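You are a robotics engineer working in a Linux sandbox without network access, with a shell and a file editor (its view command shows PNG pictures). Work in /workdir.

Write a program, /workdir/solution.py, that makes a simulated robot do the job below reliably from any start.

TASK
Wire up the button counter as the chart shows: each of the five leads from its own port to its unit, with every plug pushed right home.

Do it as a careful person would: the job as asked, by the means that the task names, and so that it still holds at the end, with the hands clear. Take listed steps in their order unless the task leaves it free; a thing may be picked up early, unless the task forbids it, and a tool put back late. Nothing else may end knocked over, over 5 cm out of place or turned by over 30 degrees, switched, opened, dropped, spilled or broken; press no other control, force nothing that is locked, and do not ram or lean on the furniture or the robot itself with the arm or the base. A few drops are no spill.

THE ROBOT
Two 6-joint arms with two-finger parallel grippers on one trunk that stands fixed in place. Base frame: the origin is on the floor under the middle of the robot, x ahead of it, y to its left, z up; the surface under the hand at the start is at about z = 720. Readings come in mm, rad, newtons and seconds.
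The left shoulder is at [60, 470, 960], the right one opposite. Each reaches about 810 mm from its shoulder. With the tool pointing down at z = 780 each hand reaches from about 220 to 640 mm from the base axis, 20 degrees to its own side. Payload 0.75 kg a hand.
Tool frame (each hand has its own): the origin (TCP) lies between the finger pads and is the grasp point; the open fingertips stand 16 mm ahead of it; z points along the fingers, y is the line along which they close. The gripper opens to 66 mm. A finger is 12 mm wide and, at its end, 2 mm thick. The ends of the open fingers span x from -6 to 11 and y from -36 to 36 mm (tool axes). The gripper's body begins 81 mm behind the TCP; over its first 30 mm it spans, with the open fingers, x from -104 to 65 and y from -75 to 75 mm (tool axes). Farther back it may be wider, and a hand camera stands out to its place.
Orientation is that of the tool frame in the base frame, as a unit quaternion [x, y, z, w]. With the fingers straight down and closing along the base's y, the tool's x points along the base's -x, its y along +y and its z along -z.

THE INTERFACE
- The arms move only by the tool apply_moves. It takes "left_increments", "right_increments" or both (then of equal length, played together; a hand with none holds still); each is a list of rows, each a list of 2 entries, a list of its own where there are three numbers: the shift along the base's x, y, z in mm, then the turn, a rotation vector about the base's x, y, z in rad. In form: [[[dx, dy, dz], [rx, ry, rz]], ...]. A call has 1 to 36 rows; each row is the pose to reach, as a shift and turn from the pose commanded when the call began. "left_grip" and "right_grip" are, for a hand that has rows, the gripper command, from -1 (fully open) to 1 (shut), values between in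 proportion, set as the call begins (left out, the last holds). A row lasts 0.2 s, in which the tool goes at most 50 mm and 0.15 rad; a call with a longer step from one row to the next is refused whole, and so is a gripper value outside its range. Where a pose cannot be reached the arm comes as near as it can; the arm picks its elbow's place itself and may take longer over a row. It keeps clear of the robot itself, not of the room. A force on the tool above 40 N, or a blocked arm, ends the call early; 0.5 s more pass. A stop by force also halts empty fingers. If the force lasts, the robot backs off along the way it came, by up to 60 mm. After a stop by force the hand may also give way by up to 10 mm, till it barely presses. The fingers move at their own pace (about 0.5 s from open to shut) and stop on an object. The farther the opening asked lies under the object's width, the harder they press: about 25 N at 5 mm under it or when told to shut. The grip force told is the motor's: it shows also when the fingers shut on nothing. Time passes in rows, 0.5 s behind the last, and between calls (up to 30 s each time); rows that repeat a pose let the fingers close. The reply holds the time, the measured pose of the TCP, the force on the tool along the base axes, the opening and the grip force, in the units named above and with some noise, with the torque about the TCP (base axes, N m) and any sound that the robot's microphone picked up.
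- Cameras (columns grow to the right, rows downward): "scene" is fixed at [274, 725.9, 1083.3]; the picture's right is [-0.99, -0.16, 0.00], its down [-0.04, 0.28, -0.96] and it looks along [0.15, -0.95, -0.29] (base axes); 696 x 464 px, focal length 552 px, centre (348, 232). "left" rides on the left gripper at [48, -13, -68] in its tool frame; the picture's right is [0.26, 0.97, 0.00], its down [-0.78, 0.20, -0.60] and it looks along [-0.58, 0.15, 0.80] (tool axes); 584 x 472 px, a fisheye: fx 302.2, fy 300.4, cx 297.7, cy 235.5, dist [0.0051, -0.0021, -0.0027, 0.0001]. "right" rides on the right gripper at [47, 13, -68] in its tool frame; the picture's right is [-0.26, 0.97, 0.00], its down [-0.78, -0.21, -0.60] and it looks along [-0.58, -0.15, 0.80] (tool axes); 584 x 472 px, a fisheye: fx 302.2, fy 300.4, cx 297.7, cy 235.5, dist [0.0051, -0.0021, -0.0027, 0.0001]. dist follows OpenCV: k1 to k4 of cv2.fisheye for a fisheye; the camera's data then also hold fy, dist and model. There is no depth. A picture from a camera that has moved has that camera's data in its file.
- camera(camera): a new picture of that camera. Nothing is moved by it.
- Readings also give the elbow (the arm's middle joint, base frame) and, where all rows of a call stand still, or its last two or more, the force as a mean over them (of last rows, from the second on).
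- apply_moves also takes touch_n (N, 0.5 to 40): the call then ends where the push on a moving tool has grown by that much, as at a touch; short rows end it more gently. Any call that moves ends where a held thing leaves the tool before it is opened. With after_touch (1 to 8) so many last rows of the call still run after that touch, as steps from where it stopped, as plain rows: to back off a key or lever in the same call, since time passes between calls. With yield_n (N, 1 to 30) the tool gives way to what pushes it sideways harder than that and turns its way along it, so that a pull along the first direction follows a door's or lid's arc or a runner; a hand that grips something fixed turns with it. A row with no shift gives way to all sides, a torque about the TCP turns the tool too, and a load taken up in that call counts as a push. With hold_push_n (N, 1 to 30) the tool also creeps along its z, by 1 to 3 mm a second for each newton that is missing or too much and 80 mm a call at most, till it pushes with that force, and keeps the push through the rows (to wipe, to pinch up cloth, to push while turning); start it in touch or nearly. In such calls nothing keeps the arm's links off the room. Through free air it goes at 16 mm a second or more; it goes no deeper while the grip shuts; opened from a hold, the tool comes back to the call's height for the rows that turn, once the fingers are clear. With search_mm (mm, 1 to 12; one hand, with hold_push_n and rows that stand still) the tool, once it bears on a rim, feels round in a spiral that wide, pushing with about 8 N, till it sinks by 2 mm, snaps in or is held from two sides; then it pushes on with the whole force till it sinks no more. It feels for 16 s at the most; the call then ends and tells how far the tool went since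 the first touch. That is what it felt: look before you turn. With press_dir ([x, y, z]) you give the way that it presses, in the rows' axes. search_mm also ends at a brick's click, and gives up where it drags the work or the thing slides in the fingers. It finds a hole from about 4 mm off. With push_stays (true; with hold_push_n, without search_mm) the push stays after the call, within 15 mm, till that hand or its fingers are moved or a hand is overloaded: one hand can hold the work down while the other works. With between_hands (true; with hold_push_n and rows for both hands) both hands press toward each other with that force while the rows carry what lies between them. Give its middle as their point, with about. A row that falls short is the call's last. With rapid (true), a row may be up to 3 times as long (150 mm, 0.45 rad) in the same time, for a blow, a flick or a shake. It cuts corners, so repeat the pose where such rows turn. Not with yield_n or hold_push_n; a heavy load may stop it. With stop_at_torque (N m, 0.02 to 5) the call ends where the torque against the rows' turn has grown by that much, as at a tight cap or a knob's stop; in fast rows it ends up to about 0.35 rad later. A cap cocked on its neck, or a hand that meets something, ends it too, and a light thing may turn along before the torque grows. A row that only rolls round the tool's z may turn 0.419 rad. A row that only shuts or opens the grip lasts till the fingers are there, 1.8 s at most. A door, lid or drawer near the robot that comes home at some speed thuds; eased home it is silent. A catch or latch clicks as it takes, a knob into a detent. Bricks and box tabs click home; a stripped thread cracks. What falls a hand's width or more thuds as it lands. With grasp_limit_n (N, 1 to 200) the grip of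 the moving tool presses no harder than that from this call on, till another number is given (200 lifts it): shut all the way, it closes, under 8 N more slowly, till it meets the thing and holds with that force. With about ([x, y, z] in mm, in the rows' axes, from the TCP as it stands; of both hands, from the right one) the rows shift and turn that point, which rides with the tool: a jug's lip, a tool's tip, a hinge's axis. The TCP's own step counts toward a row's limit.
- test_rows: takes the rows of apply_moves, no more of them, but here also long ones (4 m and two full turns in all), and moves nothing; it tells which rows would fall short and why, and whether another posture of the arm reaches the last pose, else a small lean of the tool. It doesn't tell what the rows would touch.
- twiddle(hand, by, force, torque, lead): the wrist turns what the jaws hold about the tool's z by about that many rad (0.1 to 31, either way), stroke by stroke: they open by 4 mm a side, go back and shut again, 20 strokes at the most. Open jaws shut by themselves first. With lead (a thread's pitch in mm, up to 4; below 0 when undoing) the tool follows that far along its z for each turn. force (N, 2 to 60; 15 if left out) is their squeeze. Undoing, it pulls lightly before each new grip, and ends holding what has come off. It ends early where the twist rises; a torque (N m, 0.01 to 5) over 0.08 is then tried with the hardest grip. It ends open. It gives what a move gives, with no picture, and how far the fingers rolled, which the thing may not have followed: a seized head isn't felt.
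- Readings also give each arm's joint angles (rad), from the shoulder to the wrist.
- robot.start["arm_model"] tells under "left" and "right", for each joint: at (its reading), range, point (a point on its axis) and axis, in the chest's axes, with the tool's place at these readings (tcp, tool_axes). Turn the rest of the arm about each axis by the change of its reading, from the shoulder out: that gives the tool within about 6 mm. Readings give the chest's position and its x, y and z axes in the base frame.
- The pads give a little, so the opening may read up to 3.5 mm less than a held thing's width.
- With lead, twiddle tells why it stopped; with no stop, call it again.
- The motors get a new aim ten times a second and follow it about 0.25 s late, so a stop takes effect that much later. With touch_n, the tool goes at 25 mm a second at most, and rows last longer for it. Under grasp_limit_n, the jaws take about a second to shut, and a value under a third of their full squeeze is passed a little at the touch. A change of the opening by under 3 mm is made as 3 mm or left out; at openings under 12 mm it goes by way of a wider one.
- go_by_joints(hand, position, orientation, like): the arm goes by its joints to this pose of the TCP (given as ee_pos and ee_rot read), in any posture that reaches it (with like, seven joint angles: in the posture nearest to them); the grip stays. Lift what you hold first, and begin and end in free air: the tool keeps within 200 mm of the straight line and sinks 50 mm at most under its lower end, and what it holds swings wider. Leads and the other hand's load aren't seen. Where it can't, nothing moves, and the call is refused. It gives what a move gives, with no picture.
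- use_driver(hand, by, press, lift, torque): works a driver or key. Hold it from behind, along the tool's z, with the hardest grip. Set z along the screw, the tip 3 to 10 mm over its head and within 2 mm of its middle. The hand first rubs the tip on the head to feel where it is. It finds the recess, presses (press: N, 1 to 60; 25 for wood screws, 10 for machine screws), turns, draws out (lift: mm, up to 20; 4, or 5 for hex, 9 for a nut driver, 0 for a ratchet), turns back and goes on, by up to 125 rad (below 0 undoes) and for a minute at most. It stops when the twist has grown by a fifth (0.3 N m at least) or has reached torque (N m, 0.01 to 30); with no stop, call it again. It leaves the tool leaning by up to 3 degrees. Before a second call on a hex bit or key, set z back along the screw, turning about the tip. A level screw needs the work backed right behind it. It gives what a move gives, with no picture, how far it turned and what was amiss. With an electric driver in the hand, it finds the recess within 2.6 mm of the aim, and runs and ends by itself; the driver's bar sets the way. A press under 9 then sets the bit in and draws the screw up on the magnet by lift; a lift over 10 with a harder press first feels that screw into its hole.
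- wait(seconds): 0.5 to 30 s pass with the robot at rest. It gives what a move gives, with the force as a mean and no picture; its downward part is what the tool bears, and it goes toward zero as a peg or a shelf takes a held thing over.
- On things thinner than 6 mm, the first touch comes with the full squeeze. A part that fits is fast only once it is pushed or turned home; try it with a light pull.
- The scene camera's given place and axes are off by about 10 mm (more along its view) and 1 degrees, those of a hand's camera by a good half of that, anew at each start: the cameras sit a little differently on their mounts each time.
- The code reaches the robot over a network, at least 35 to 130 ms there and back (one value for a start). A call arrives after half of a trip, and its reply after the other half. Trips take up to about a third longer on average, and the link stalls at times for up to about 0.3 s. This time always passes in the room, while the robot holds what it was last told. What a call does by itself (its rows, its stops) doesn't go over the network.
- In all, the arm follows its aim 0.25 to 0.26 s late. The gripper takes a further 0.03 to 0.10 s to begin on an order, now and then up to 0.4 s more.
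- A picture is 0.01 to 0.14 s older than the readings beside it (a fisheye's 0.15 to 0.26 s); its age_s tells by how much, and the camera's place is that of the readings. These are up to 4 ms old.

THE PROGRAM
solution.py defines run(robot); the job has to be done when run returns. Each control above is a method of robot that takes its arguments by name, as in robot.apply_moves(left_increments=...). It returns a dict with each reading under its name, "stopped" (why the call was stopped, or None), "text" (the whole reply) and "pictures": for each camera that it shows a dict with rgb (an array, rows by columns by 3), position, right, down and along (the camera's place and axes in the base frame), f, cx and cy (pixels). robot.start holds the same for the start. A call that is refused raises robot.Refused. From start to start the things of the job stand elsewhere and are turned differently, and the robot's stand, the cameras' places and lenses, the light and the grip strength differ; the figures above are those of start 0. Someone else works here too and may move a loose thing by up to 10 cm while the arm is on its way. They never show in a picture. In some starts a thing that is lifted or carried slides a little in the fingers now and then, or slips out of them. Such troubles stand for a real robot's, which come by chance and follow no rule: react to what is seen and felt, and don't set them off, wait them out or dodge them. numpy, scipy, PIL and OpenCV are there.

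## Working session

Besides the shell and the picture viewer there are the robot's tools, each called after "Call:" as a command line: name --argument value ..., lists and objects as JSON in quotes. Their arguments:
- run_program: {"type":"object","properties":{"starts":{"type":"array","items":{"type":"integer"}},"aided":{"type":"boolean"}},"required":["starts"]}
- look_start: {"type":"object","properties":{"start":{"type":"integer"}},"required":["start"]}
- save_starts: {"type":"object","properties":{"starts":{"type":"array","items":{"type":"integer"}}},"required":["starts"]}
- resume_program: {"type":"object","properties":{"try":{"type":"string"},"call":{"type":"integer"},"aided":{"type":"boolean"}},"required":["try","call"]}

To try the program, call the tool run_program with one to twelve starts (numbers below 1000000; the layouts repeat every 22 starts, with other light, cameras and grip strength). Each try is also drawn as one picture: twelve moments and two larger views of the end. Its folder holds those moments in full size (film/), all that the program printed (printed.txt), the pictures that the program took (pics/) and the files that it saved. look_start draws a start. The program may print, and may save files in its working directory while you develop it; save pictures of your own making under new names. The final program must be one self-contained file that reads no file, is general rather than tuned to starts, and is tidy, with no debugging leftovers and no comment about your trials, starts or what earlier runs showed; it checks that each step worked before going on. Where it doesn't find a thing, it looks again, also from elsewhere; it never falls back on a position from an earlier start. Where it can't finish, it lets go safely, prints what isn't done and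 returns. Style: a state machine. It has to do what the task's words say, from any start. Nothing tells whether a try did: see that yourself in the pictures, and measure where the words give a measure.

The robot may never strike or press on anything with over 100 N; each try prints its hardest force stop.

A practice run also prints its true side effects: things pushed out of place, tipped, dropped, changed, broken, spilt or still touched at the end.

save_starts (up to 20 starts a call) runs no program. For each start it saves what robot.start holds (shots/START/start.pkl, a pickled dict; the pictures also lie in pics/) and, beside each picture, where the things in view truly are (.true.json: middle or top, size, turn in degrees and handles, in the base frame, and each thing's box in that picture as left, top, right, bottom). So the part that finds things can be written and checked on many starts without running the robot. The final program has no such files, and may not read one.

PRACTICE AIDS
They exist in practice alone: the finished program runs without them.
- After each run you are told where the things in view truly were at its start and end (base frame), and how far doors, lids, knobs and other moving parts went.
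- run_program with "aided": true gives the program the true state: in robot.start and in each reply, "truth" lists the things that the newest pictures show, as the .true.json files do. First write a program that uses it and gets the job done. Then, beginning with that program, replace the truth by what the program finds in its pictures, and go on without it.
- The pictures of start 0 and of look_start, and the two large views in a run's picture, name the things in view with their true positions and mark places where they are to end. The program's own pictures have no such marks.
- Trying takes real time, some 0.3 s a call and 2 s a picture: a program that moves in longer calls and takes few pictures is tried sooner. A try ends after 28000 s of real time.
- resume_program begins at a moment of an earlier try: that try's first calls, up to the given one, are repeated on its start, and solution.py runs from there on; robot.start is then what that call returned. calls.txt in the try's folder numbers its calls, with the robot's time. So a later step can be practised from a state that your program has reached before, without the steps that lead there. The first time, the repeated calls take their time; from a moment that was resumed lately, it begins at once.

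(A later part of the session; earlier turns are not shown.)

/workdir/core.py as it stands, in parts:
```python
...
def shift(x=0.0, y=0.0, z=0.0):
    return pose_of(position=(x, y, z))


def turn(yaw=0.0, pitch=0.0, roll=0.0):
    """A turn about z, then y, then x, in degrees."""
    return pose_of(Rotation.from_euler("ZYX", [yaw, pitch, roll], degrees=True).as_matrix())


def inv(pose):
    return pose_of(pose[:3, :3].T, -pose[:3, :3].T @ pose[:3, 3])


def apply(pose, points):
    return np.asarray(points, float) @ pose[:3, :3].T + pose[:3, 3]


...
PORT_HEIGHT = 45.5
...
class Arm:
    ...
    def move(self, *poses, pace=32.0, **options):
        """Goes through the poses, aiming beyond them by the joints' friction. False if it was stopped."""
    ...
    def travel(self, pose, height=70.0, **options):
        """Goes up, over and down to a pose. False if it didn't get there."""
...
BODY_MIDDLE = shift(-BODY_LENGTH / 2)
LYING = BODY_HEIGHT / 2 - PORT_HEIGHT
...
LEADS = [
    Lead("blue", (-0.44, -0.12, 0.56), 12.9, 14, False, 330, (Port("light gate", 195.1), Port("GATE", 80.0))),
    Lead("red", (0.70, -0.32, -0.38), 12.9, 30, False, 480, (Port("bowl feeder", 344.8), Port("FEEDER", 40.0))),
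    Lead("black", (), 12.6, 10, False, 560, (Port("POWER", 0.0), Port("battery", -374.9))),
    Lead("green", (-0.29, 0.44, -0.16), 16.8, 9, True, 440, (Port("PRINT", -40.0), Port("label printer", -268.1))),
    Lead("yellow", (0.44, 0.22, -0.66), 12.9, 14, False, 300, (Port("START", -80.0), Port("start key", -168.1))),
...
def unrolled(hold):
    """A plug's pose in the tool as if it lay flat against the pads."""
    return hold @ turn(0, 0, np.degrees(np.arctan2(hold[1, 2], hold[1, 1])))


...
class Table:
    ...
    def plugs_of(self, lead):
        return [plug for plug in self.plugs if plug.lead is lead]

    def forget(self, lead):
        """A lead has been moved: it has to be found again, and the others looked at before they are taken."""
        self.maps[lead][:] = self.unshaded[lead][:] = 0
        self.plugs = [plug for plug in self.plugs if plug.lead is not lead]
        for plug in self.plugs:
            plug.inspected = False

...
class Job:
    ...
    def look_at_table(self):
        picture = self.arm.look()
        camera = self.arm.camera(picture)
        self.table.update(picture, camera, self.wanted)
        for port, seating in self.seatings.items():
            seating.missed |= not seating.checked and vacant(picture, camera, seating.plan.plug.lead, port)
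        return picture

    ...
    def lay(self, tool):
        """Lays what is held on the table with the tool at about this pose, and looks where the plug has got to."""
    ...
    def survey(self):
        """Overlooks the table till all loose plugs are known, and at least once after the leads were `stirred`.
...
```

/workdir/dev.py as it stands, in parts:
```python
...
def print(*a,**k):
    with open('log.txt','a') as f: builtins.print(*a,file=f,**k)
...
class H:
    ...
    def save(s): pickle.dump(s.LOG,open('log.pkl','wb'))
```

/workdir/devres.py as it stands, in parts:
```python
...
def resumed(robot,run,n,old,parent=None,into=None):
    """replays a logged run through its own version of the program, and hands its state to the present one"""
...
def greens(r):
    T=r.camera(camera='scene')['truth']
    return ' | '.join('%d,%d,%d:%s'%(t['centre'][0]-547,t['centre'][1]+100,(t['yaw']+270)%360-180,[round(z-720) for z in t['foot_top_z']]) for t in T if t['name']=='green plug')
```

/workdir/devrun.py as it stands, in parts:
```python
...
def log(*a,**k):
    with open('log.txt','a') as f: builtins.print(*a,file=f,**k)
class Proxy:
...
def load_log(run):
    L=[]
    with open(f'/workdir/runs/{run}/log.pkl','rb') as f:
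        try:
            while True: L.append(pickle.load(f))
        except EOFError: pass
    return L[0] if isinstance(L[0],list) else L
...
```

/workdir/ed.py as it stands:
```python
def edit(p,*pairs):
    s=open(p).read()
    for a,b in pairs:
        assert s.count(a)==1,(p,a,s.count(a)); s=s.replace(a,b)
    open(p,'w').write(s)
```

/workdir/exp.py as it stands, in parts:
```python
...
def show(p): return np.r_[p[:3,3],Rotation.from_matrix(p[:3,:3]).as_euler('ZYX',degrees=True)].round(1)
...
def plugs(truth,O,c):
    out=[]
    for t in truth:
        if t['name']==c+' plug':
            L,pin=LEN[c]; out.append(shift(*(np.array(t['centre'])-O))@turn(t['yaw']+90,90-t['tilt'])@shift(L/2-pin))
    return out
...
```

```bash
cd /workdir && grep -E "^ *[0-9]+ " runs/069_start403/brief.txt | head -16 | cut -c1-100; grep -E "^ *[0-9]+ " runs/069_start398/brief.txt | head -14 | cut -c1-100; grep -E "^ *[0-9]+ (survey|inspect|lift|set_down)" runs/069_start403/log.txt | awk '$1>165 && $1<260 {print $1,$2}' | tr '\n' ' '
```

```text
  35 yel(-31,-303,-83) r(15,18,15,0,0.7)>start k: w11.8 SET_DOWN i
  61 yel(-71,54,76) r(20,26)>START: w11.8 h.78 4:4 7:6 10:11 10:12 13:16* 13:16 gap0.8/-0.3 i i i i 
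 104 yel(-175,-314,-76) r(15,18)>start k: w11.8 h.85 4:3 7:5 10:9 10:10 13:13 13:15* 13:15 gap0.1/-0
 141 blu(-103,-19,-91) r(11,18,10,0,0.7)>GATE: w12.1 h.80 4:3 7:5 10:10 10:11 13:16* 13:16 gap0.4/-0
 174 gre(-41,155,82) l(5,4,-15,0,0.7) move: w17.1 SET_DOWN
 201 gre(-200,165,114) r(15,26,-10,0,0.7)>PRINT: w16.1 h.96 4:4 7:5 10:5 13:5 16:7 16:12* 16:12 gap-
 240 bla(-149,175,96) r(15,34,-10,0,0.7)>POWER: w12.1 h.67 4:3 7:5 10:8 10:9 13:11* 13:12 gap-1.0/0.
 277 blu(-271,29,133) r(15,18) move: w11.8 SET_DOWN
 297 blu(-240,135,105) l(15,11,10,0,0.7)>light g: w11.8 h.91 4:1 7:3 8:9 10:13* 10:14 gap0.5/-0.3 i
 337 red(-132,340,89) l(15,18)>bowl fe: w11.8 h.89 4:4 7:8 10:15 10:19 10:21 10:24 10:27 10:30* 10:3
 379 red(-153,-122,-91) l(182,34,0,0,-0.3)s130 move: w0.0 GRASP-FAIL i i
 396 bla(-101,-460,-87) r(15,11)>battery: w11.8 h.67 4:3 7:5 10:8 10:9* 10:11 gap-0.3/0.7 i
 427 red(-155,-115,-98) l(230,18,0,0,-0.3)s130 move: w0.0 GRASP-FAIL i
 441 red(-155,-115,-98)? l(146,34,0,0,-0.3)s110 move: w2.5 <452 stopped in row 4 (left hand): the he
 461 red(-177,-84,-114) r(11,18,-10,0,0.7)>FEEDER: w11.8 h.83 4:4 7:11 10:19 10:24 10:29 10:33* 10:3
 496 gre(-148,-337,-85) r(15,18) move: w10.8 SET_DOWN
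  35 yel(-38,24,91) r(15,18,-15,0,0.7)>START: w12.2 SET_DOWN i
  56 bla(-264,146,97) r(15,26)>POWER: w12.2 h.61 4:2 7:3 8:5 10:6 13:8 16:10* 16:10 gap0.3/-0.3 i
  89 yel(-28,-338,-63) r(20,18,15,0,0.7)>start k: w12.2 h.70 4:4 7:8 10:14* 10:15 gap0.0/-0.3 i
 119 red(-87,-153,-72) r(15,26)>FEEDER: w11.8 h.83 4:6 10:13 10:20 10:22 10:24 10:26 13:30 13:33* 13
 165 yel(-166,54,80) r(15,18)>START: w12.2 h.80 4:3 7:8 10:14* 10:15 gap-0.3/-0.3 i
 200 red(-178,392,104) l(15,18)>bowl fe: w10.9 h.85 4:3 7:6 10:13 10:19 10:24 10:28 10:31* 10:31 gap
 237 gre(-101,218,86) l(15,4) move: w16.0 SET_DOWN
 263 gre(-200,185,118) r(15,26,-10,0,0.7)>PRINT: w16.0 SET_DOWN
 290 gre(-244,143,141) r(15,18,-10,0,0.7)>PRINT: w16.6 h.78 4:2 7:3 8:3 11:3 14:3 BACK_OFF h.78 4:2 
 351 blu(-66,302,89) l(15,18,-10,0,0.7)>light g: w12.2 h.93 4:4 7:8 10:12 10:15* 10:15 gap-0.0/-0.3 
 386 bla(-183,-456,-91) r(15,11)>battery: w12.2 h.67 4:2 7:3 8:5 10:7 10:9* 10:10 gap-0.3/0.7 i
 418 blu(-89,-78,-87) l(170,18,0,0,-0.3)s130 move: w2.9 <431 force> PUT_BACK i
 442 blu(-29,82,16) r(15,34,-10,0,0.7)>GATE: w12.2 h.78 4:2 7:2 8:11 10:15* 10:17 gap-0.8/-0.3 i
 479 gre(-102,-242,-72) r(15,11)>label p: w10.9 SET_DOWN
169 survey 172 inspect 182 lift 186 set_down 192 survey 208 lift 236 survey 238 inspect 248 lift 
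```

```bash
cd /workdir && cat > tgreen.py <<'E'
"""the green lead's map and true plugs through a run"""
import sys,importlib.util,cv2; from devrun import *
run,old=sys.argv[1:3]; marks=list(map(int,sys.argv[3:]))
L=load_log(run); last=None
for n,(name,kw,rep) in enumerate(L):
    if marks[0]<=n<=marks[1] and rep.get('truth'):
        t=' | '.join('%d,%d,%d top%d'%(t['centre'][0],t['centre'][1],(t['yaw']+270)%360-180,t['foot_top_z'][1]-720) for t in rep['truth'] if t['name']=='green plug')
        g=[t for t in rep['truth'] if t['name']=='green lead']
        if name=='camera' and t!=last: print(n,kw['camera'],t,g and g[0]['foot_top_z'][1]-720); last=t
E
python3 tgreen.py 069_start403 core_069 160 500 | head -50
```

```text
Traceback (most recent call last):
  File "/workdir/tgreen.py", line 9, in <module>
    if name=='camera' and t!=last: print(n,kw['camera'],t,g and g[0]['foot_top_z'][1]-720); last=t
                                                                ~~~~^^^^^^^^^^^^^^
KeyError: 'foot_top_z'
```

```bash
cd /workdir && python3 - <<'E'
from ed import edit
edit('tgreen.py',(",g and g[0]['foot_top_z'][1]-720",",g and g[0].get('centre')"))
E
python3 tgreen.py 069_start403 core_069 160 500 | head -40; python3 - <<'E'
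from devrun import *
L=load_log('069_start403'); 
for n in range(170,175):
    if L[n][2].get('truth'): print([ {k:(v if k not in('box',) else 0) for k,v in t.items()} for t in L[n][2]['truth'] if t['name'].startswith('green')]); break
E
```

```text
169 right 507,56,83 top12 | 423,-422,-104 top13 [466.0, -183.0, 723.0]
186 left 505,58,82 top64 | 422,-417,-103 top13 [467.0, -178.0, 734.0]
192 left 347,66,114 top13 | 416,-396,-106 top13 [423.0, -158.0, 725.0]
212 right 346,68,115 top90 | 416,-392,-104 top13 [413.0, -155.0, 746.0]
214 right 426,-136,-1 top88 | 405,-398,27 top17 [451.0, -224.0, 737.0]
216 right 495,-139,0 top56 | 405,-398,24 top17 [463.0, -223.0, 735.0]
236 right 530,-140,0 top55 | 404,-407,-109 top17 [486.0, -248.0, 734.0]
252 right 530,-140,0 top55 | 404,-407,-110 top17 [486.0, -248.0, 734.0]
254 right 530,-140,0 top55 | 404,-407,-103 top17 [486.0, -248.0, 734.0]
288 right 530,-140,0 top54 | 404,-409,-116 top17 [490.0, -255.0, 734.0]
294 right 530,-140,-1 top54 | 403,-417,-121 top17 [466.0, -232.0, 736.0]
308 left 530,-140,-1 top54 | 402,-424,-108 top17 [466.0, -236.0, 735.0]
310 left 530,-140,-1 top54 | 403,-432,-42 top17 [448.0, -220.0, 738.0]
333 left 530,-139,-2 top54 | 403,-432,-84 top17 [448.0, -220.0, 737.0]
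348 left 530,-139,-2 top53 | 403,-432,-89 top17 [448.0, -220.0, 737.0]
393 left 530,-139,-2 top53 | 402,-438,-84 top17 [446.0, -223.0, 737.0]
407 right 530,-139,-2 top53 | 400,-445,22 top17 [440.0, -223.0, 738.0]
409 right 530,-139,-2 top53 | 400,-449,7 top17 [426.0, -223.0, 736.0]
411 right 530,-139,-2 top53 | 400,-449,13 top17 [426.0, -223.0, 736.0]
423 right 530,-139,-2 top53 | 400,-449,-36 top17 [426.0, -223.0, 736.0]
441 left 530,-139,-2 top53 | 400,-449,-35 top17 [427.0, -223.0, 736.0]
456 left 530,-139,-2 top53 | 400,-449,-1 top17 [426.0, -223.0, 736.0]
472 right 530,-139,-3 top53 | 400,-445,-69 top17 [422.0, -220.0, 739.0]
474 right 530,-139,-3 top53 | 399,-443,-65 top17 [421.0, -219.0, 737.0]
476 right 530,-139,-3 top53 | 399,-443,-44 top17 [419.0, -219.0, 735.0]
490 right 530,-139,-3 top52 | 399,-444,-51 top17 [418.0, -220.0, 735.0]
[{'name': 'green lead', 'centre': [466.0, -183.0, 723.0], 'corners': [[504.0, 33.0, 726.0], [504.0, 33.0, 726.0], [429.0, -400.0, 727.0], [429.0, -400.0, 727.0]], 'top_z': 727.0}, {'name': 'green plug', 'centre': [507.0, 56.0, 726.0], 'size': [17.0, 12.0, 51.0], 'yaw': -7.0, 'tilt': 90, 'foot_top_z': [720.0, 732.0]}, {'name': 'green plug', 'centre': [423.0, -422.0, 726.0], 'size': [17.0, 12.0, 51.0], 'yaw': 166.0, 'tilt': 88, 'foot_top_z': [720.0, 733.0]}]
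```

```bash
cd /workdir && cat xtwist.py xhook.py | cut -c1-220; for r in 055 056 057 058 059 060 061 062; do echo == $r; cut -c1-130 runs/${r}_start359/log.txt | head -14; done
```

```text
import sys; sys.path.insert(0,'/workdir')
from devres import *
from exp import show
def green(r): return greens(r).split('|')[-1]
def regrasp(j):
    state=j.survey
    for _ in range(25):
        name=state.__name__; state=state()
        if name=='lift': return True
def trial(robot,plans,at=('053_start359',294,'core_053')):
    r=Proxy(robot); j,_=resumed(r,*at); lead=j.lead
    for l in LEADS:
        if l is not lead: j.wanted[l][:]=[]
    j.table.plugs=j.table.plugs_of(lead); j.check=j.survey
    for s in j.seatings.values(): s.checked=True
    P=shift(-190,-390,LYING)@turn(-110)
    for k,(way,steps) in enumerate(plans):
        if k and not regrasp(j): log('no grasp'); break
        a=j.arm; log('trial',way,steps,'width',a.width)
        if j.holds_upright(): log('upright'); break
        hold=unrolled(j.hold)
        def tool(z,yaw,roll,pitch=0): return shift(z=z)@P@shift(-45)@turn(yaw,pitch)@shift(45)@turn(0,0,roll)@inv(hold)
        for s in steps:
            if not isinstance(s,tuple): r.wait(seconds=s); continue
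            t=tool(*s)
            if collides(t,12) or a.strain(t)>1.5: log('  skip',s,a.strain(t)); continue
            a.move(t); log('  ',s,'strain %.1f'%a.strain(t),(a.pose[:3,3]-t[:3,3]).round(1),a.width)
        j.hold=hold@turn(0,0,-way); j.lay(tool(0,0,way)); a.move(shift(z=30)@a.pose); log('laid',greens(r)); j.table.forget(lead); j.stirred=True
        for s in j.seatings.values(): s.missed=False
    r.save()
import sys; sys.path.insert(0,'/workdir')
from devres import *
import core
from exp import show
def trial(robot,yaw,over,lay,pre=0,at=('053_start359',294,'core_053'),where=(-150,-300)):
    r=Proxy(robot); j,_=resumed(r,*at); lead=j.lead; a=j.arm
    for l in LEADS:
        if l is not lead: j.wanted[l][:]=[]
    j.table.plugs=j.table.plugs_of(lead); j.check=j.survey
    for s in j.seatings.values(): s.checked=True
    hold=unrolled(j.hold); P=shift(*where,LYING)@turn(yaw)
    def tool(z,roll,y=0): return shift(z=z)@P@shift(-42)@turn(y,0,roll)@shift(42)@inv(hold)
    for s in ((45,pre,-60-yaw),(45,pre,0),(90,over/2),(90,over),(70,(over+lay)/2)):
        t=tool(*s)
        if collides(t,12) or a.strain(t)>1.5: log('  skip',s,a.strain(t)); continue
        a.move(t); log('  ',s,'strain %.1f'%a.strain(t),(a.pose[:3,3]-t[:3,3]).round(1),a.width)
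    a.look()
    j.hold=hold@turn(0,0,-lay); j.lay(tool(0,lay)); log('laid',greens(r)); j.table.forget(lead); j.stirred=True
    core.GRASPS[:]=[g for g in core.GRASPS if g.roll in (-15*np.sign(lay),-20*np.sign(lay)) and not g.flip]
    state=j.survey
    for _ in range(25):
        name=state.__name__; state=state()
        if name=='choose' and state.__name__=='survey': log('no plan'); break
        if name=='choose': log('  plan',j.plan.grasp,show(j.plan.plug.pose),j.plan.direct)
        if name in('grasp','lift','present'): log(name,a.width,greens(r))
        if name=='present' or state.__name__=='set_down': log('->',state.__name__); break
    r.save()
== 055
start 48 -17,-40,0:[40, 53] | -136,-339,26:[57, 75] 10.7 [541.41 -99.41 766.77]
   390 strain 0.0 [2.2 2.5 0.5] [ 3.9  0.9 -2.8] 10.7 -17,-40,0:[40, 53] | -229,-408,34:[31, 48]
   430 strain 0.2 [0.2 0.3 0. ] [ 3.9  1.4 -4. ] 10.7 -17,-40,1:[40, 53] | -250,-446,29:[30, 47]
   440 strain 0.2 [ 0.8  1.3 -0.7] [ 4.3  2.8 -3.2] 10.7 -17,-41,2:[40, 52] | -254,-454,-5:[29, 46]
laid -17,-42,5:[40, 52] | -243,-436,-136:[31, 76]
away -17,-42,4:[40, 52] | -242,-427,140:[0, 17]
== 056
start -48 -17,-40,0:[40, 53] | -136,-339,26:[57, 75] 10.7 [541.41 -99.41 766.77]
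   390 strain 0.0 [2.3 2.5 0. ] [ 3.8  0.8 -2.8] 10.7 -17,-40,0:[40, 53] | -230,-408,16:[30, 47]
   430 strain 0.2 [0.3 0.4 0. ] [ 4.   1.3 -3.8] 10.7 -17,-40,1:[40, 53] | -250,-446,37:[30, 47]
   440 strain 0.2 [ 1.   1.5 -0.5] [ 3.9  2.6 -1.9] 10.7 -17,-41,2:[40, 52] | -253,-454,2:[29, 47]
laid -17,-41,2:[40, 52] | -241,-424,-137:[0, 17]
away -17,-41,2:[40, 52] | -241,-424,-137:[0, 17]
== 057
trial 48 [(60, 0, 0), (60, 0, 70), (80, 0, 90), 30, 30, (60, 0, 60)] width 10.7
   (60, 0, 0) strain 0.0 [2.6 3.1 0.6] 10.7
  skip (60, 0, 70) inf
  skip (80, 0, 90) inf
  skip (60, 0, 60) inf
laid -17,-40,0:[40, 53] | -182,-386,112:[0, 19]
trial -48 [(60, 0, 0), (60, 0, -70), (80, 0, -90), 30, 30, (60, 0, -60)] width 10.9
   (60, 0, 0) strain 0.0 [-1.7  0.3 -1.5] 10.9
  skip (60, 0, -70) 0.6580499943064055
  skip (80, 0, -90) 41.877324509932606
   (60, 0, -60) strain 0.3 [-1.   0.4 -0.5] 10.7
laid -17,-40,1:[40, 53] | -188,-380,127:[0, 17]
trial 48 [(60, 0, 0), (60, 0, 70), (60, 50, 70), (60, -40, 70), (60, 50, 70), (60, -40, 70), (60, 0, 60)] width 10.7
   (60, 0, 0) strain 0.0 [-1.   1.1 -1.7] 10.7
== 058
   (85, 0) strain 0.2 [1.9 1.2 0. ] 10.7
   (85, 47.5) strain 0.0 [-0.4  2.  -0.7] 10.7
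   (85, 95) strain 0.4 [ 0.5 -0.1 -1.7] 10.7
   (60, 71.5) strain 0.0 [-0.   0.5 -1.7] 10.7
laid -17,-40,0:[40, 53] | -166,-303,-11:[0, 20]
  plan Grasp(back=5, lean=18, roll=-15, flip=0, clear=0.7) [-149.9 -306.9  -39.5  -13.3    0.7    4.1] False
  plan Grasp(back=15, lean=11, roll=-15, flip=0, clear=0.7) [-149.2 -307.6  -38.2  -10.5   -1.6   14. ] True
grasp 10.9 -17,-40,0:[40, 53] | -166,-303,166:[0, 21]
lift 10.9 -17,-40,0:[40, 53] | -186,-299,167:[57, 77]
-> set_down
== 059
   (85, 0) strain 0.2 [1.9 1.2 0. ] 10.7
   (85, -47.5) strain 0.0 [ 1.2  1.4 -0.5] 10.7
   (85, -95) strain 0.6 [ 1.4  1.1 -0.8] 10.7
   (60, -71.5) strain 0.0 [-0.2  1.6 -1.2] 10.7
laid -17,-40,0:[40, 53] | -167,-333,160:[0, 17]
  plan Grasp(back=15, lean=11, roll=0, flip=0, clear=0.7) [-137.2 -371.3  -39.1  -92.8   -0.6    0.4] False
  plan Grasp(back=15, lean=11, roll=0, flip=0, clear=0.7) [-137.2 -371.3  -39.1  -92.8   -0.6    0.4] False
  plan Grasp(back=15, lean=11, roll=0, flip=0, clear=0.7) [-137.2 -371.3  -39.1  -92.8   -0.6    0.4] False
  plan Grasp(back=15, lean=11, roll=0, flip=0, clear=0.7) [-137.2 -371.3  -39.1  -92.8   -0.6    0.4] False
  plan Grasp(back=15, lean=11, roll=0, flip=0, clear=0.7) [-137.2 -371.3  -39.1  -92.8   -0.6    0.4] False
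  plan Grasp(back=15, lean=11, roll=0, flip=0, clear=0.7) [-137.2 -371.3  -39.1  -92.8   -0.6    0.4] False
  plan Grasp(back=15, lean=11, roll=0, flip=0, clear=0.7) [-137.2 -371.3  -39.1  -92.8   -0.6    0.4] False
  plan Grasp(back=15, lean=11, roll=0, flip=0, clear=0.7) [-137.2 -371.3  -39.1  -92.8   -0.6    0.4] False
  plan Grasp(back=15, lean=11, roll=0, flip=0, clear=0.7) [-137.2 -371.3  -39.1  -92.8   -0.6    0.4] False
== 060
   (45, -50, -95) strain 0.0 [ 1.4  1.7 -0.6] 10.7
   (45, -50, 0) strain 0.7 [0.7 1.9 0.4] 10.7
   (70, 40.0) strain 0.0 [ 0.3  2.8 -0.3] 10.7
  skip (70, 80) 0.42981473420853233
  skip (60, 64.0) 0.00013702183066068035
laid -17,-40,0:[40, 53] | -163,-338,-163:[0, 17]
  plan Grasp(back=15, lean=4, roll=-15, flip=0, clear=0.7) [-146.4 -337.1  -40.4   14.9    1.1  -11.4] True
  plan Grasp(back=15, lean=4, roll=-15, flip=0, clear=0.7) [-147.8 -334.3  -38.2   17.    -0.5   -2.9] True
grasp 10.7 -17,-40,0:[40, 53] | -164,-337,-162:[0, 20]
lift 10.7 -17,-40,1:[40, 53] | -184,-341,-162:[56, 76]
-> set_down
== 061
   (45, 0, -88) strain 0.4 [1.6 2.  0.4] 10.7
   (45, 0, 0) strain 0.9 [ 1.5 -0.1  1.2] 10.7
   (90, 44.0) strain 0.0 [ 0.2  1.1 -1.1] 10.7
  skip (90, 88) 0.20674610156203127
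  skip (70, 68.0) 0.008047949062241953
laid -17,-40,0:[40, 53] | -214,-332,6:[0, 19]
  plan Grasp(back=15, lean=4, roll=-15, flip=0, clear=0.7) [-197.9 -333.5  -39.5    3.3   -0.    -0.1] True
  plan Grasp(back=15, lean=4, roll=-15, flip=0, clear=0.7) [-198.  -331.8  -40.2    5.5    1.3  -16.1] True
grasp 10.7 -17,-40,1:[40, 53] | -214,-332,-174:[0, 20]
lift 10.7 -17,-40,1:[40, 53] | -234,-333,-175:[56, 75]
-> set_down
== 062
   (45, 0, -85) strain 0.2 [1.5 2.8 0.1] 10.7
   (45, 0, 0) strain 0.6 [-0.3 -0.5 -0.1] 10.7
   (90, -45.0) strain 0.0 [-0.1 -1.  -1.5] 10.7
   (90, -90) strain 0.3 [-0.3 -0.2 -0.8] 10.7
   (70, -69.0) strain 0.3 [-1.6  0.2  0.2] 10.7
laid -17,-40,0:[40, 53] | -152,-357,171:[0, 18]
  plan Grasp(back=15, lean=4, roll=15, flip=0, clear=0.7) [-135.1 -361.6  -40.7   -7.9    2.7  -11.7] True
  plan Grasp(back=5, lean=4, roll=15, flip=0, clear=0.7) [-135.9 -359.5  -38.1   -9.2   -0.4   -4.9] False
grasp 10.9 -17,-40,0:[40, 53] | -152,-358,-10:[0, 20]
lift 10.9 -17,-40,0:[40, 53] | -173,-356,-10:[55, 76]
-> set_down
```

```bash
cd /workdir && cat > xsweep.py <<'E'
import sys; sys.path.insert(0,'/workdir')
from devres import *
import core
from exp import show
def trial(robot,at,sweeps):
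    r=Proxy(robot); j,first=resumed(r,*at); lead=j.lead; a=j.arm
    for l in LEADS:
        if l is not lead: j.wanted[l][:]=[]
    j.table.plugs=j.table.plugs_of(lead)
    for s in j.seatings.values(): s.checked=True
    j.hold=unrolled(j.hold); j.lay(shift(-170,-360,LYING+2)@turn(-95)@inv(BODY_MIDDLE)@inv(j.hold)); log('laid',greens(r))
    for way,height in sweeps:
        j.table.forget(lead); j.look_at_table()
        if not j.table.plugs: j.stirred=True; j.survey()
        p=j.table.plugs[0]; spot=p.lying@shift(-15); spot[2,3]=-PORT_HEIGHT
        def tool(y,z): return spot@shift(0,way*y,z)@turn(0,176)@shift(z=-17)
        a.travel(tool(-16,60),opening=0); a.move(tool(-16,height+12)); a.move(tool(-16,height))
        zs=[]
        for y in (-4,6,14,24,34):
            a.move(tool(y,height),pace=4); zs.append(round(apply(a.pose,[0,0,17])[2]+PORT_HEIGHT,1)); log('   ',y,zs[-1],greens(r).split('|')[-1],a.force)
        a.move(tool(34,90),opening=50); a.move(tool(0,90)); r.wait(seconds=3)
        log('sweep',way,height,show(p.pose),greens(r))
    r.save()
E
cat > solution.py <<'E'
import sys; sys.path.insert(0,'/workdir')
import xsweep
def run(robot): xsweep.trial(robot,('053_start359',294,'core_053'),[(1,13),(-1,13),(-1,12)])
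E
```

```text
(no output)
```

Call:
resume_program --try "053_start359" --call 294 --aided true

```text
start 359: the program ran to its end; ended at 547 s after 61 calls; force stops 0; side effects: none; picture: runs/070_start359/film.png
truly, at the start (base frame, mm): blue lead middle [447.0, 65.0, 722.0]; blue plug middle [451.0, 251.0, 726.0], turned -1.0 degrees; blue plug middle [443.0, -121.0, 726.0], turned 178.0 degrees; red lead middle [423.0, -22.0, 723.0]; red plug middle [416.0, 251.0, 726.0], turned 3.0 degrees; red plug middle [408.0, -295.0, 726.0], turned 177.0 degrees; black lead middle [427.0, -228.0, 722.0]; black plug middle [398.0, 73.0, 726.0], turned 5.0 degrees; black plug middle [444.0, -530.0, 726.0], turned -176.0 degrees; green lead middle [465.0, -183.0, 723.0]; green plug middle [507.0, 56.0, 726.0], turned -7.0 degrees; green plug middle [423.0, -422.0, 726.0], turned 166.0 degrees; yellow lead middle [501.0, -230.0, 723.0]; yellow plug middle [475.0, -56.0, 727.0], turned 14.0 degrees; yellow plug middle [516.0, -405.0, 726.0], turned -174.0 degrees; new sieve middle [387.0, 390.0, 733.0], turned -90.0 degrees
truly, at the end (base frame, mm): blue lead middle [447.0, 65.0, 722.0]; blue plug middle [451.0, 251.0, 726.0], turned -2.0 degrees; blue plug middle [441.0, -121.0, 726.0], turned 177.0 degrees; red lead middle [421.0, -19.0, 734.0]; red plug middle [404.0, 217.0, 726.0], turned -13.0 degrees; red plug middle [541.0, -60.0, 766.0], turned -90.0 degrees; black lead middle [422.0, -233.0, 730.0]; black plug middle [387.0, 67.0, 726.0], turned 6.0 degrees; black plug middle [530.0, -475.0, 766.0], turned -90.0 degrees; green lead middle [419.0, -236.0, 734.0]; green plug middle [530.0, -140.0, 767.0], turned -90.0 degrees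; green plug middle [322.0, -432.0, 728.0], turned -33.0 degrees; yellow lead middle [455.0, -200.0, 743.0]; yellow plug middle [533.0, -180.0, 766.0], turned -90.0 degrees; yellow plug middle [533.0, -268.0, 766.0], turned -90.0 degrees; new sieve middle [387.0, 390.0, 733.0], turned -90.0 degrees
```

```bash
cd /workdir && cat runs/070_start359/log.txt | cut -c1-150
```

```text
laid -17,-40,0:[40, 53] | -173,-357,81:[0, 17]
    -4 12.0  -171,-358,92:[0, 17] [-5.   0.3  3.9]
    6 12.6  -161,-360,79:[0, 17] [-4.2  1.1  2.6]
    14 12.3  -151,-362,82:[0, 17] [-4.3  0.1  2.7]
    24 12.4  -142,-364,124:[0, 17] [-3.  -0.5  2.4]
    34 13.7  -132,-364,146:[0, 17] [-3.5  1.1  0.9]
sweep 1 13 [-178.7 -374.3  -40.7 -107.7    5.7   90. ] -17,-40,0:[40, 53] | -111,-363,124:[0, 17]
    -4 13.1  -114,-364,-167:[0, 17] [ 4.6 -0.6 -1.6]
    6 13.8  -127,-365,-105:[0, 17] [ 5.6  1.3 -2. ]
    14 13.7  -133,-364,-103:[0, 17] [ 4.8  0.7 -2. ]
    24 13.2  -144,-363,-104:[0, 17] [ 4.8  1.5 -1.8]
    34 13.3  -154,-362,-94:[0, 17] [ 2.6  0.2 -1.8]
sweep -1 13 [-107.6 -380.   -36.9  -81.4   -7.    95.9] -17,-40,0:[40, 53] | -169,-358,80:[0, 17]
    -4 13.5  -173,-357,-131:[0, 17] [ 3.9 -0.7 -2.2]
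    6 13.5  -185,-353,-169:[0, 17] [ 3.1  0.3 -2.3]
    14 13.9  -192,-350,-152:[0, 17] [ 2.7  0.4 -0.6]
    24 13.8  -201,-345,137:[0, 17] [ 3.  -1.3 -0.2]
    34 13.5  -210,-340,-152:[0, 17] [ 4.4  0.  -0.3]
sweep -1 12 [-177.  -374.1  -36.5 -110.6  -11.1   79.3] -17,-40,0:[40, 53] | -225,-332,57:[0, 17]
```

```bash
cd /workdir && tail -n +13 runs/057_start359/log.txt | cut -c1-130; cat xbend.py | cut -c1-200; for r in runs/04[0-9]_* runs/05[0-2]_*; do echo == $r; grep -E "laid|trial|bend|width" $r/log.txt | head -6 | cut -c1-140; done
```

```text
trial 48 [(60, 0, 0), (60, 0, 70), (60, 50, 70), (60, -40, 70), (60, 50, 70), (60, -40, 70), (60, 0, 60)] width 10.7
   (60, 0, 0) strain 0.0 [-1.   1.1 -1.7] 10.7
  skip (60, 0, 70) inf
  skip (60, 50, 70) inf
   (60, -40, 70) strain 0.0 [-2.   2.7 -1.6] 10.7
  skip (60, 50, 70) inf
   (60, -40, 70) strain 0.0 [-0.9 -0.8 -1. ] 10.7
  skip (60, 0, 60) inf
laid -139,-45,22:[-1, 14] | -190,-361,-177:[-4, 29]
no grasp
import sys; sys.path.insert(0,'/workdir')
from devres import *
from exp import show
def trial(robot,way,yaw,pull=0,tip=48):
    r=Proxy(robot); j,_=resumed(r,'036_start271',205,'core_036'); a=j.arm; lead=j.lead
    log('start',way,yaw,greens(r),a.width)
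    hold=unrolled(j.hold); j.lifted=a.pose; P=a.pose@j.hold; P=Plug(lead,P).lying; log(show(P),show(a.pose@hold))
    def tool(z,yw,roll): return shift(z=z)@P@shift(-50)@turn(yw)@shift(50+pull*abs(yw/yaw))@turn(0,0,way*roll)@inv(hold)
    for z,yw,roll in ((8,0,0),(55,0,0),(55,0,70),(25,0,60),(25,yaw/2,60),(25,yaw,60),(25,yaw,tip)):
        t=tool(z,yw,roll)
        if collides(t,12) or a.strain(t)>1.3: log('skip',z,yw,roll,a.strain(t)); continue
        a.move(t); log('  ',z,yw,roll,'strain %.1f'%a.strain(t),(a.pose[:3,3]-t[:3,3]).round(1),a.width,greens(r))
    j.hold=hold@turn(0,0,-way*tip); j.lay(tool(0,yaw,tip)); log('laid',greens(r)); 
    a.travel(hand_pose(-290,-100,210,0,0),opening=66); a.look(); log('away',greens(r))
    r.save()
== runs/040_start271
== runs/041_start271
== runs/042_start271
== runs/043_start271
== runs/044_start271
laid -252,-269,174:[-2, 25] | -114,-474,-156:[0, 17]
== runs/045_start271
laid -173,-46,13:[3, 24] | -139,-399,-21:[0, 17]
== runs/046_start271
laid -166,-28,139:[89, 111] | -173,-333,116:[0, 12]
== runs/047_start271
== runs/048_start293
== runs/049_start293
== runs/050_start271
== runs/051_start271
== runs/052_start293grep: runs/047_start271/log.txt: No such file or directory
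grep: runs/048_start293/log.txt: No such file or directory
```

```bash
cd /workdir; ls; wc -l src/*.py core.py; cat solution.py; diff core.py cores/core_069.py && echo same
```

```text
__pycache__
aimstat.py
aimstat2.py
ba.py
boxes.py
brief.py
build.sh
core.py
cores
cut_log.py
dat.py
dataset.py
dev.py
devres.py
devrun.py
devsol.py
ed.py
exp.py
ffit.py
ffit2.py
font.py
fr.py
fr2.py
gapstat.py
geo.py
gstat.py
gstat2.py
hookpics.py
kfit.py
kin.py
lagfit.py
lastpics.py
lay.py
leant.py
mkcal.py
mkheld.py
mont.py
ortho.py
ortho2.py
ortho3.py
ov.py
pfit.py
pics
pv.py
reach.py
reg.py
rs.py
runs
seg.sh
sfm.py
shots
solution.py
src
start0
state.py
stiff.py
t1.py
tboot.py
tboot2.py
tboot3.py
tboot4.py
tcal.py
tcal2.py
tcalls.py
tempty.py
tends.py
tfind.py
tgreen.py
theight.py
theld.py
theld2.py
theld3.py
theld4.py
thold.py
thook.py
tlag.py
tmap.py
tmp
toff.py
tonside.py
topts.py
tplan.py
tr.py
troll.py
tseat.py
tside.py
vheld.py
xbend.py
xhook.py
xstretch.py
xsweep.py
xtwist.py
   128 src/a_geometry.py
   165 src/b_board.py
   324 src/c_arm.py
   393 src/d_plugs.py
   319 src/e_plan.py
   471 src/f_job.py
  1800 core.py
  3600 total
import sys; sys.path.insert(0,'/workdir')
import xsweep
def run(robot): xsweep.trial(robot,('053_start359',294,'core_053'),[(1,13),(-1,13),(-1,12)])
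same
```

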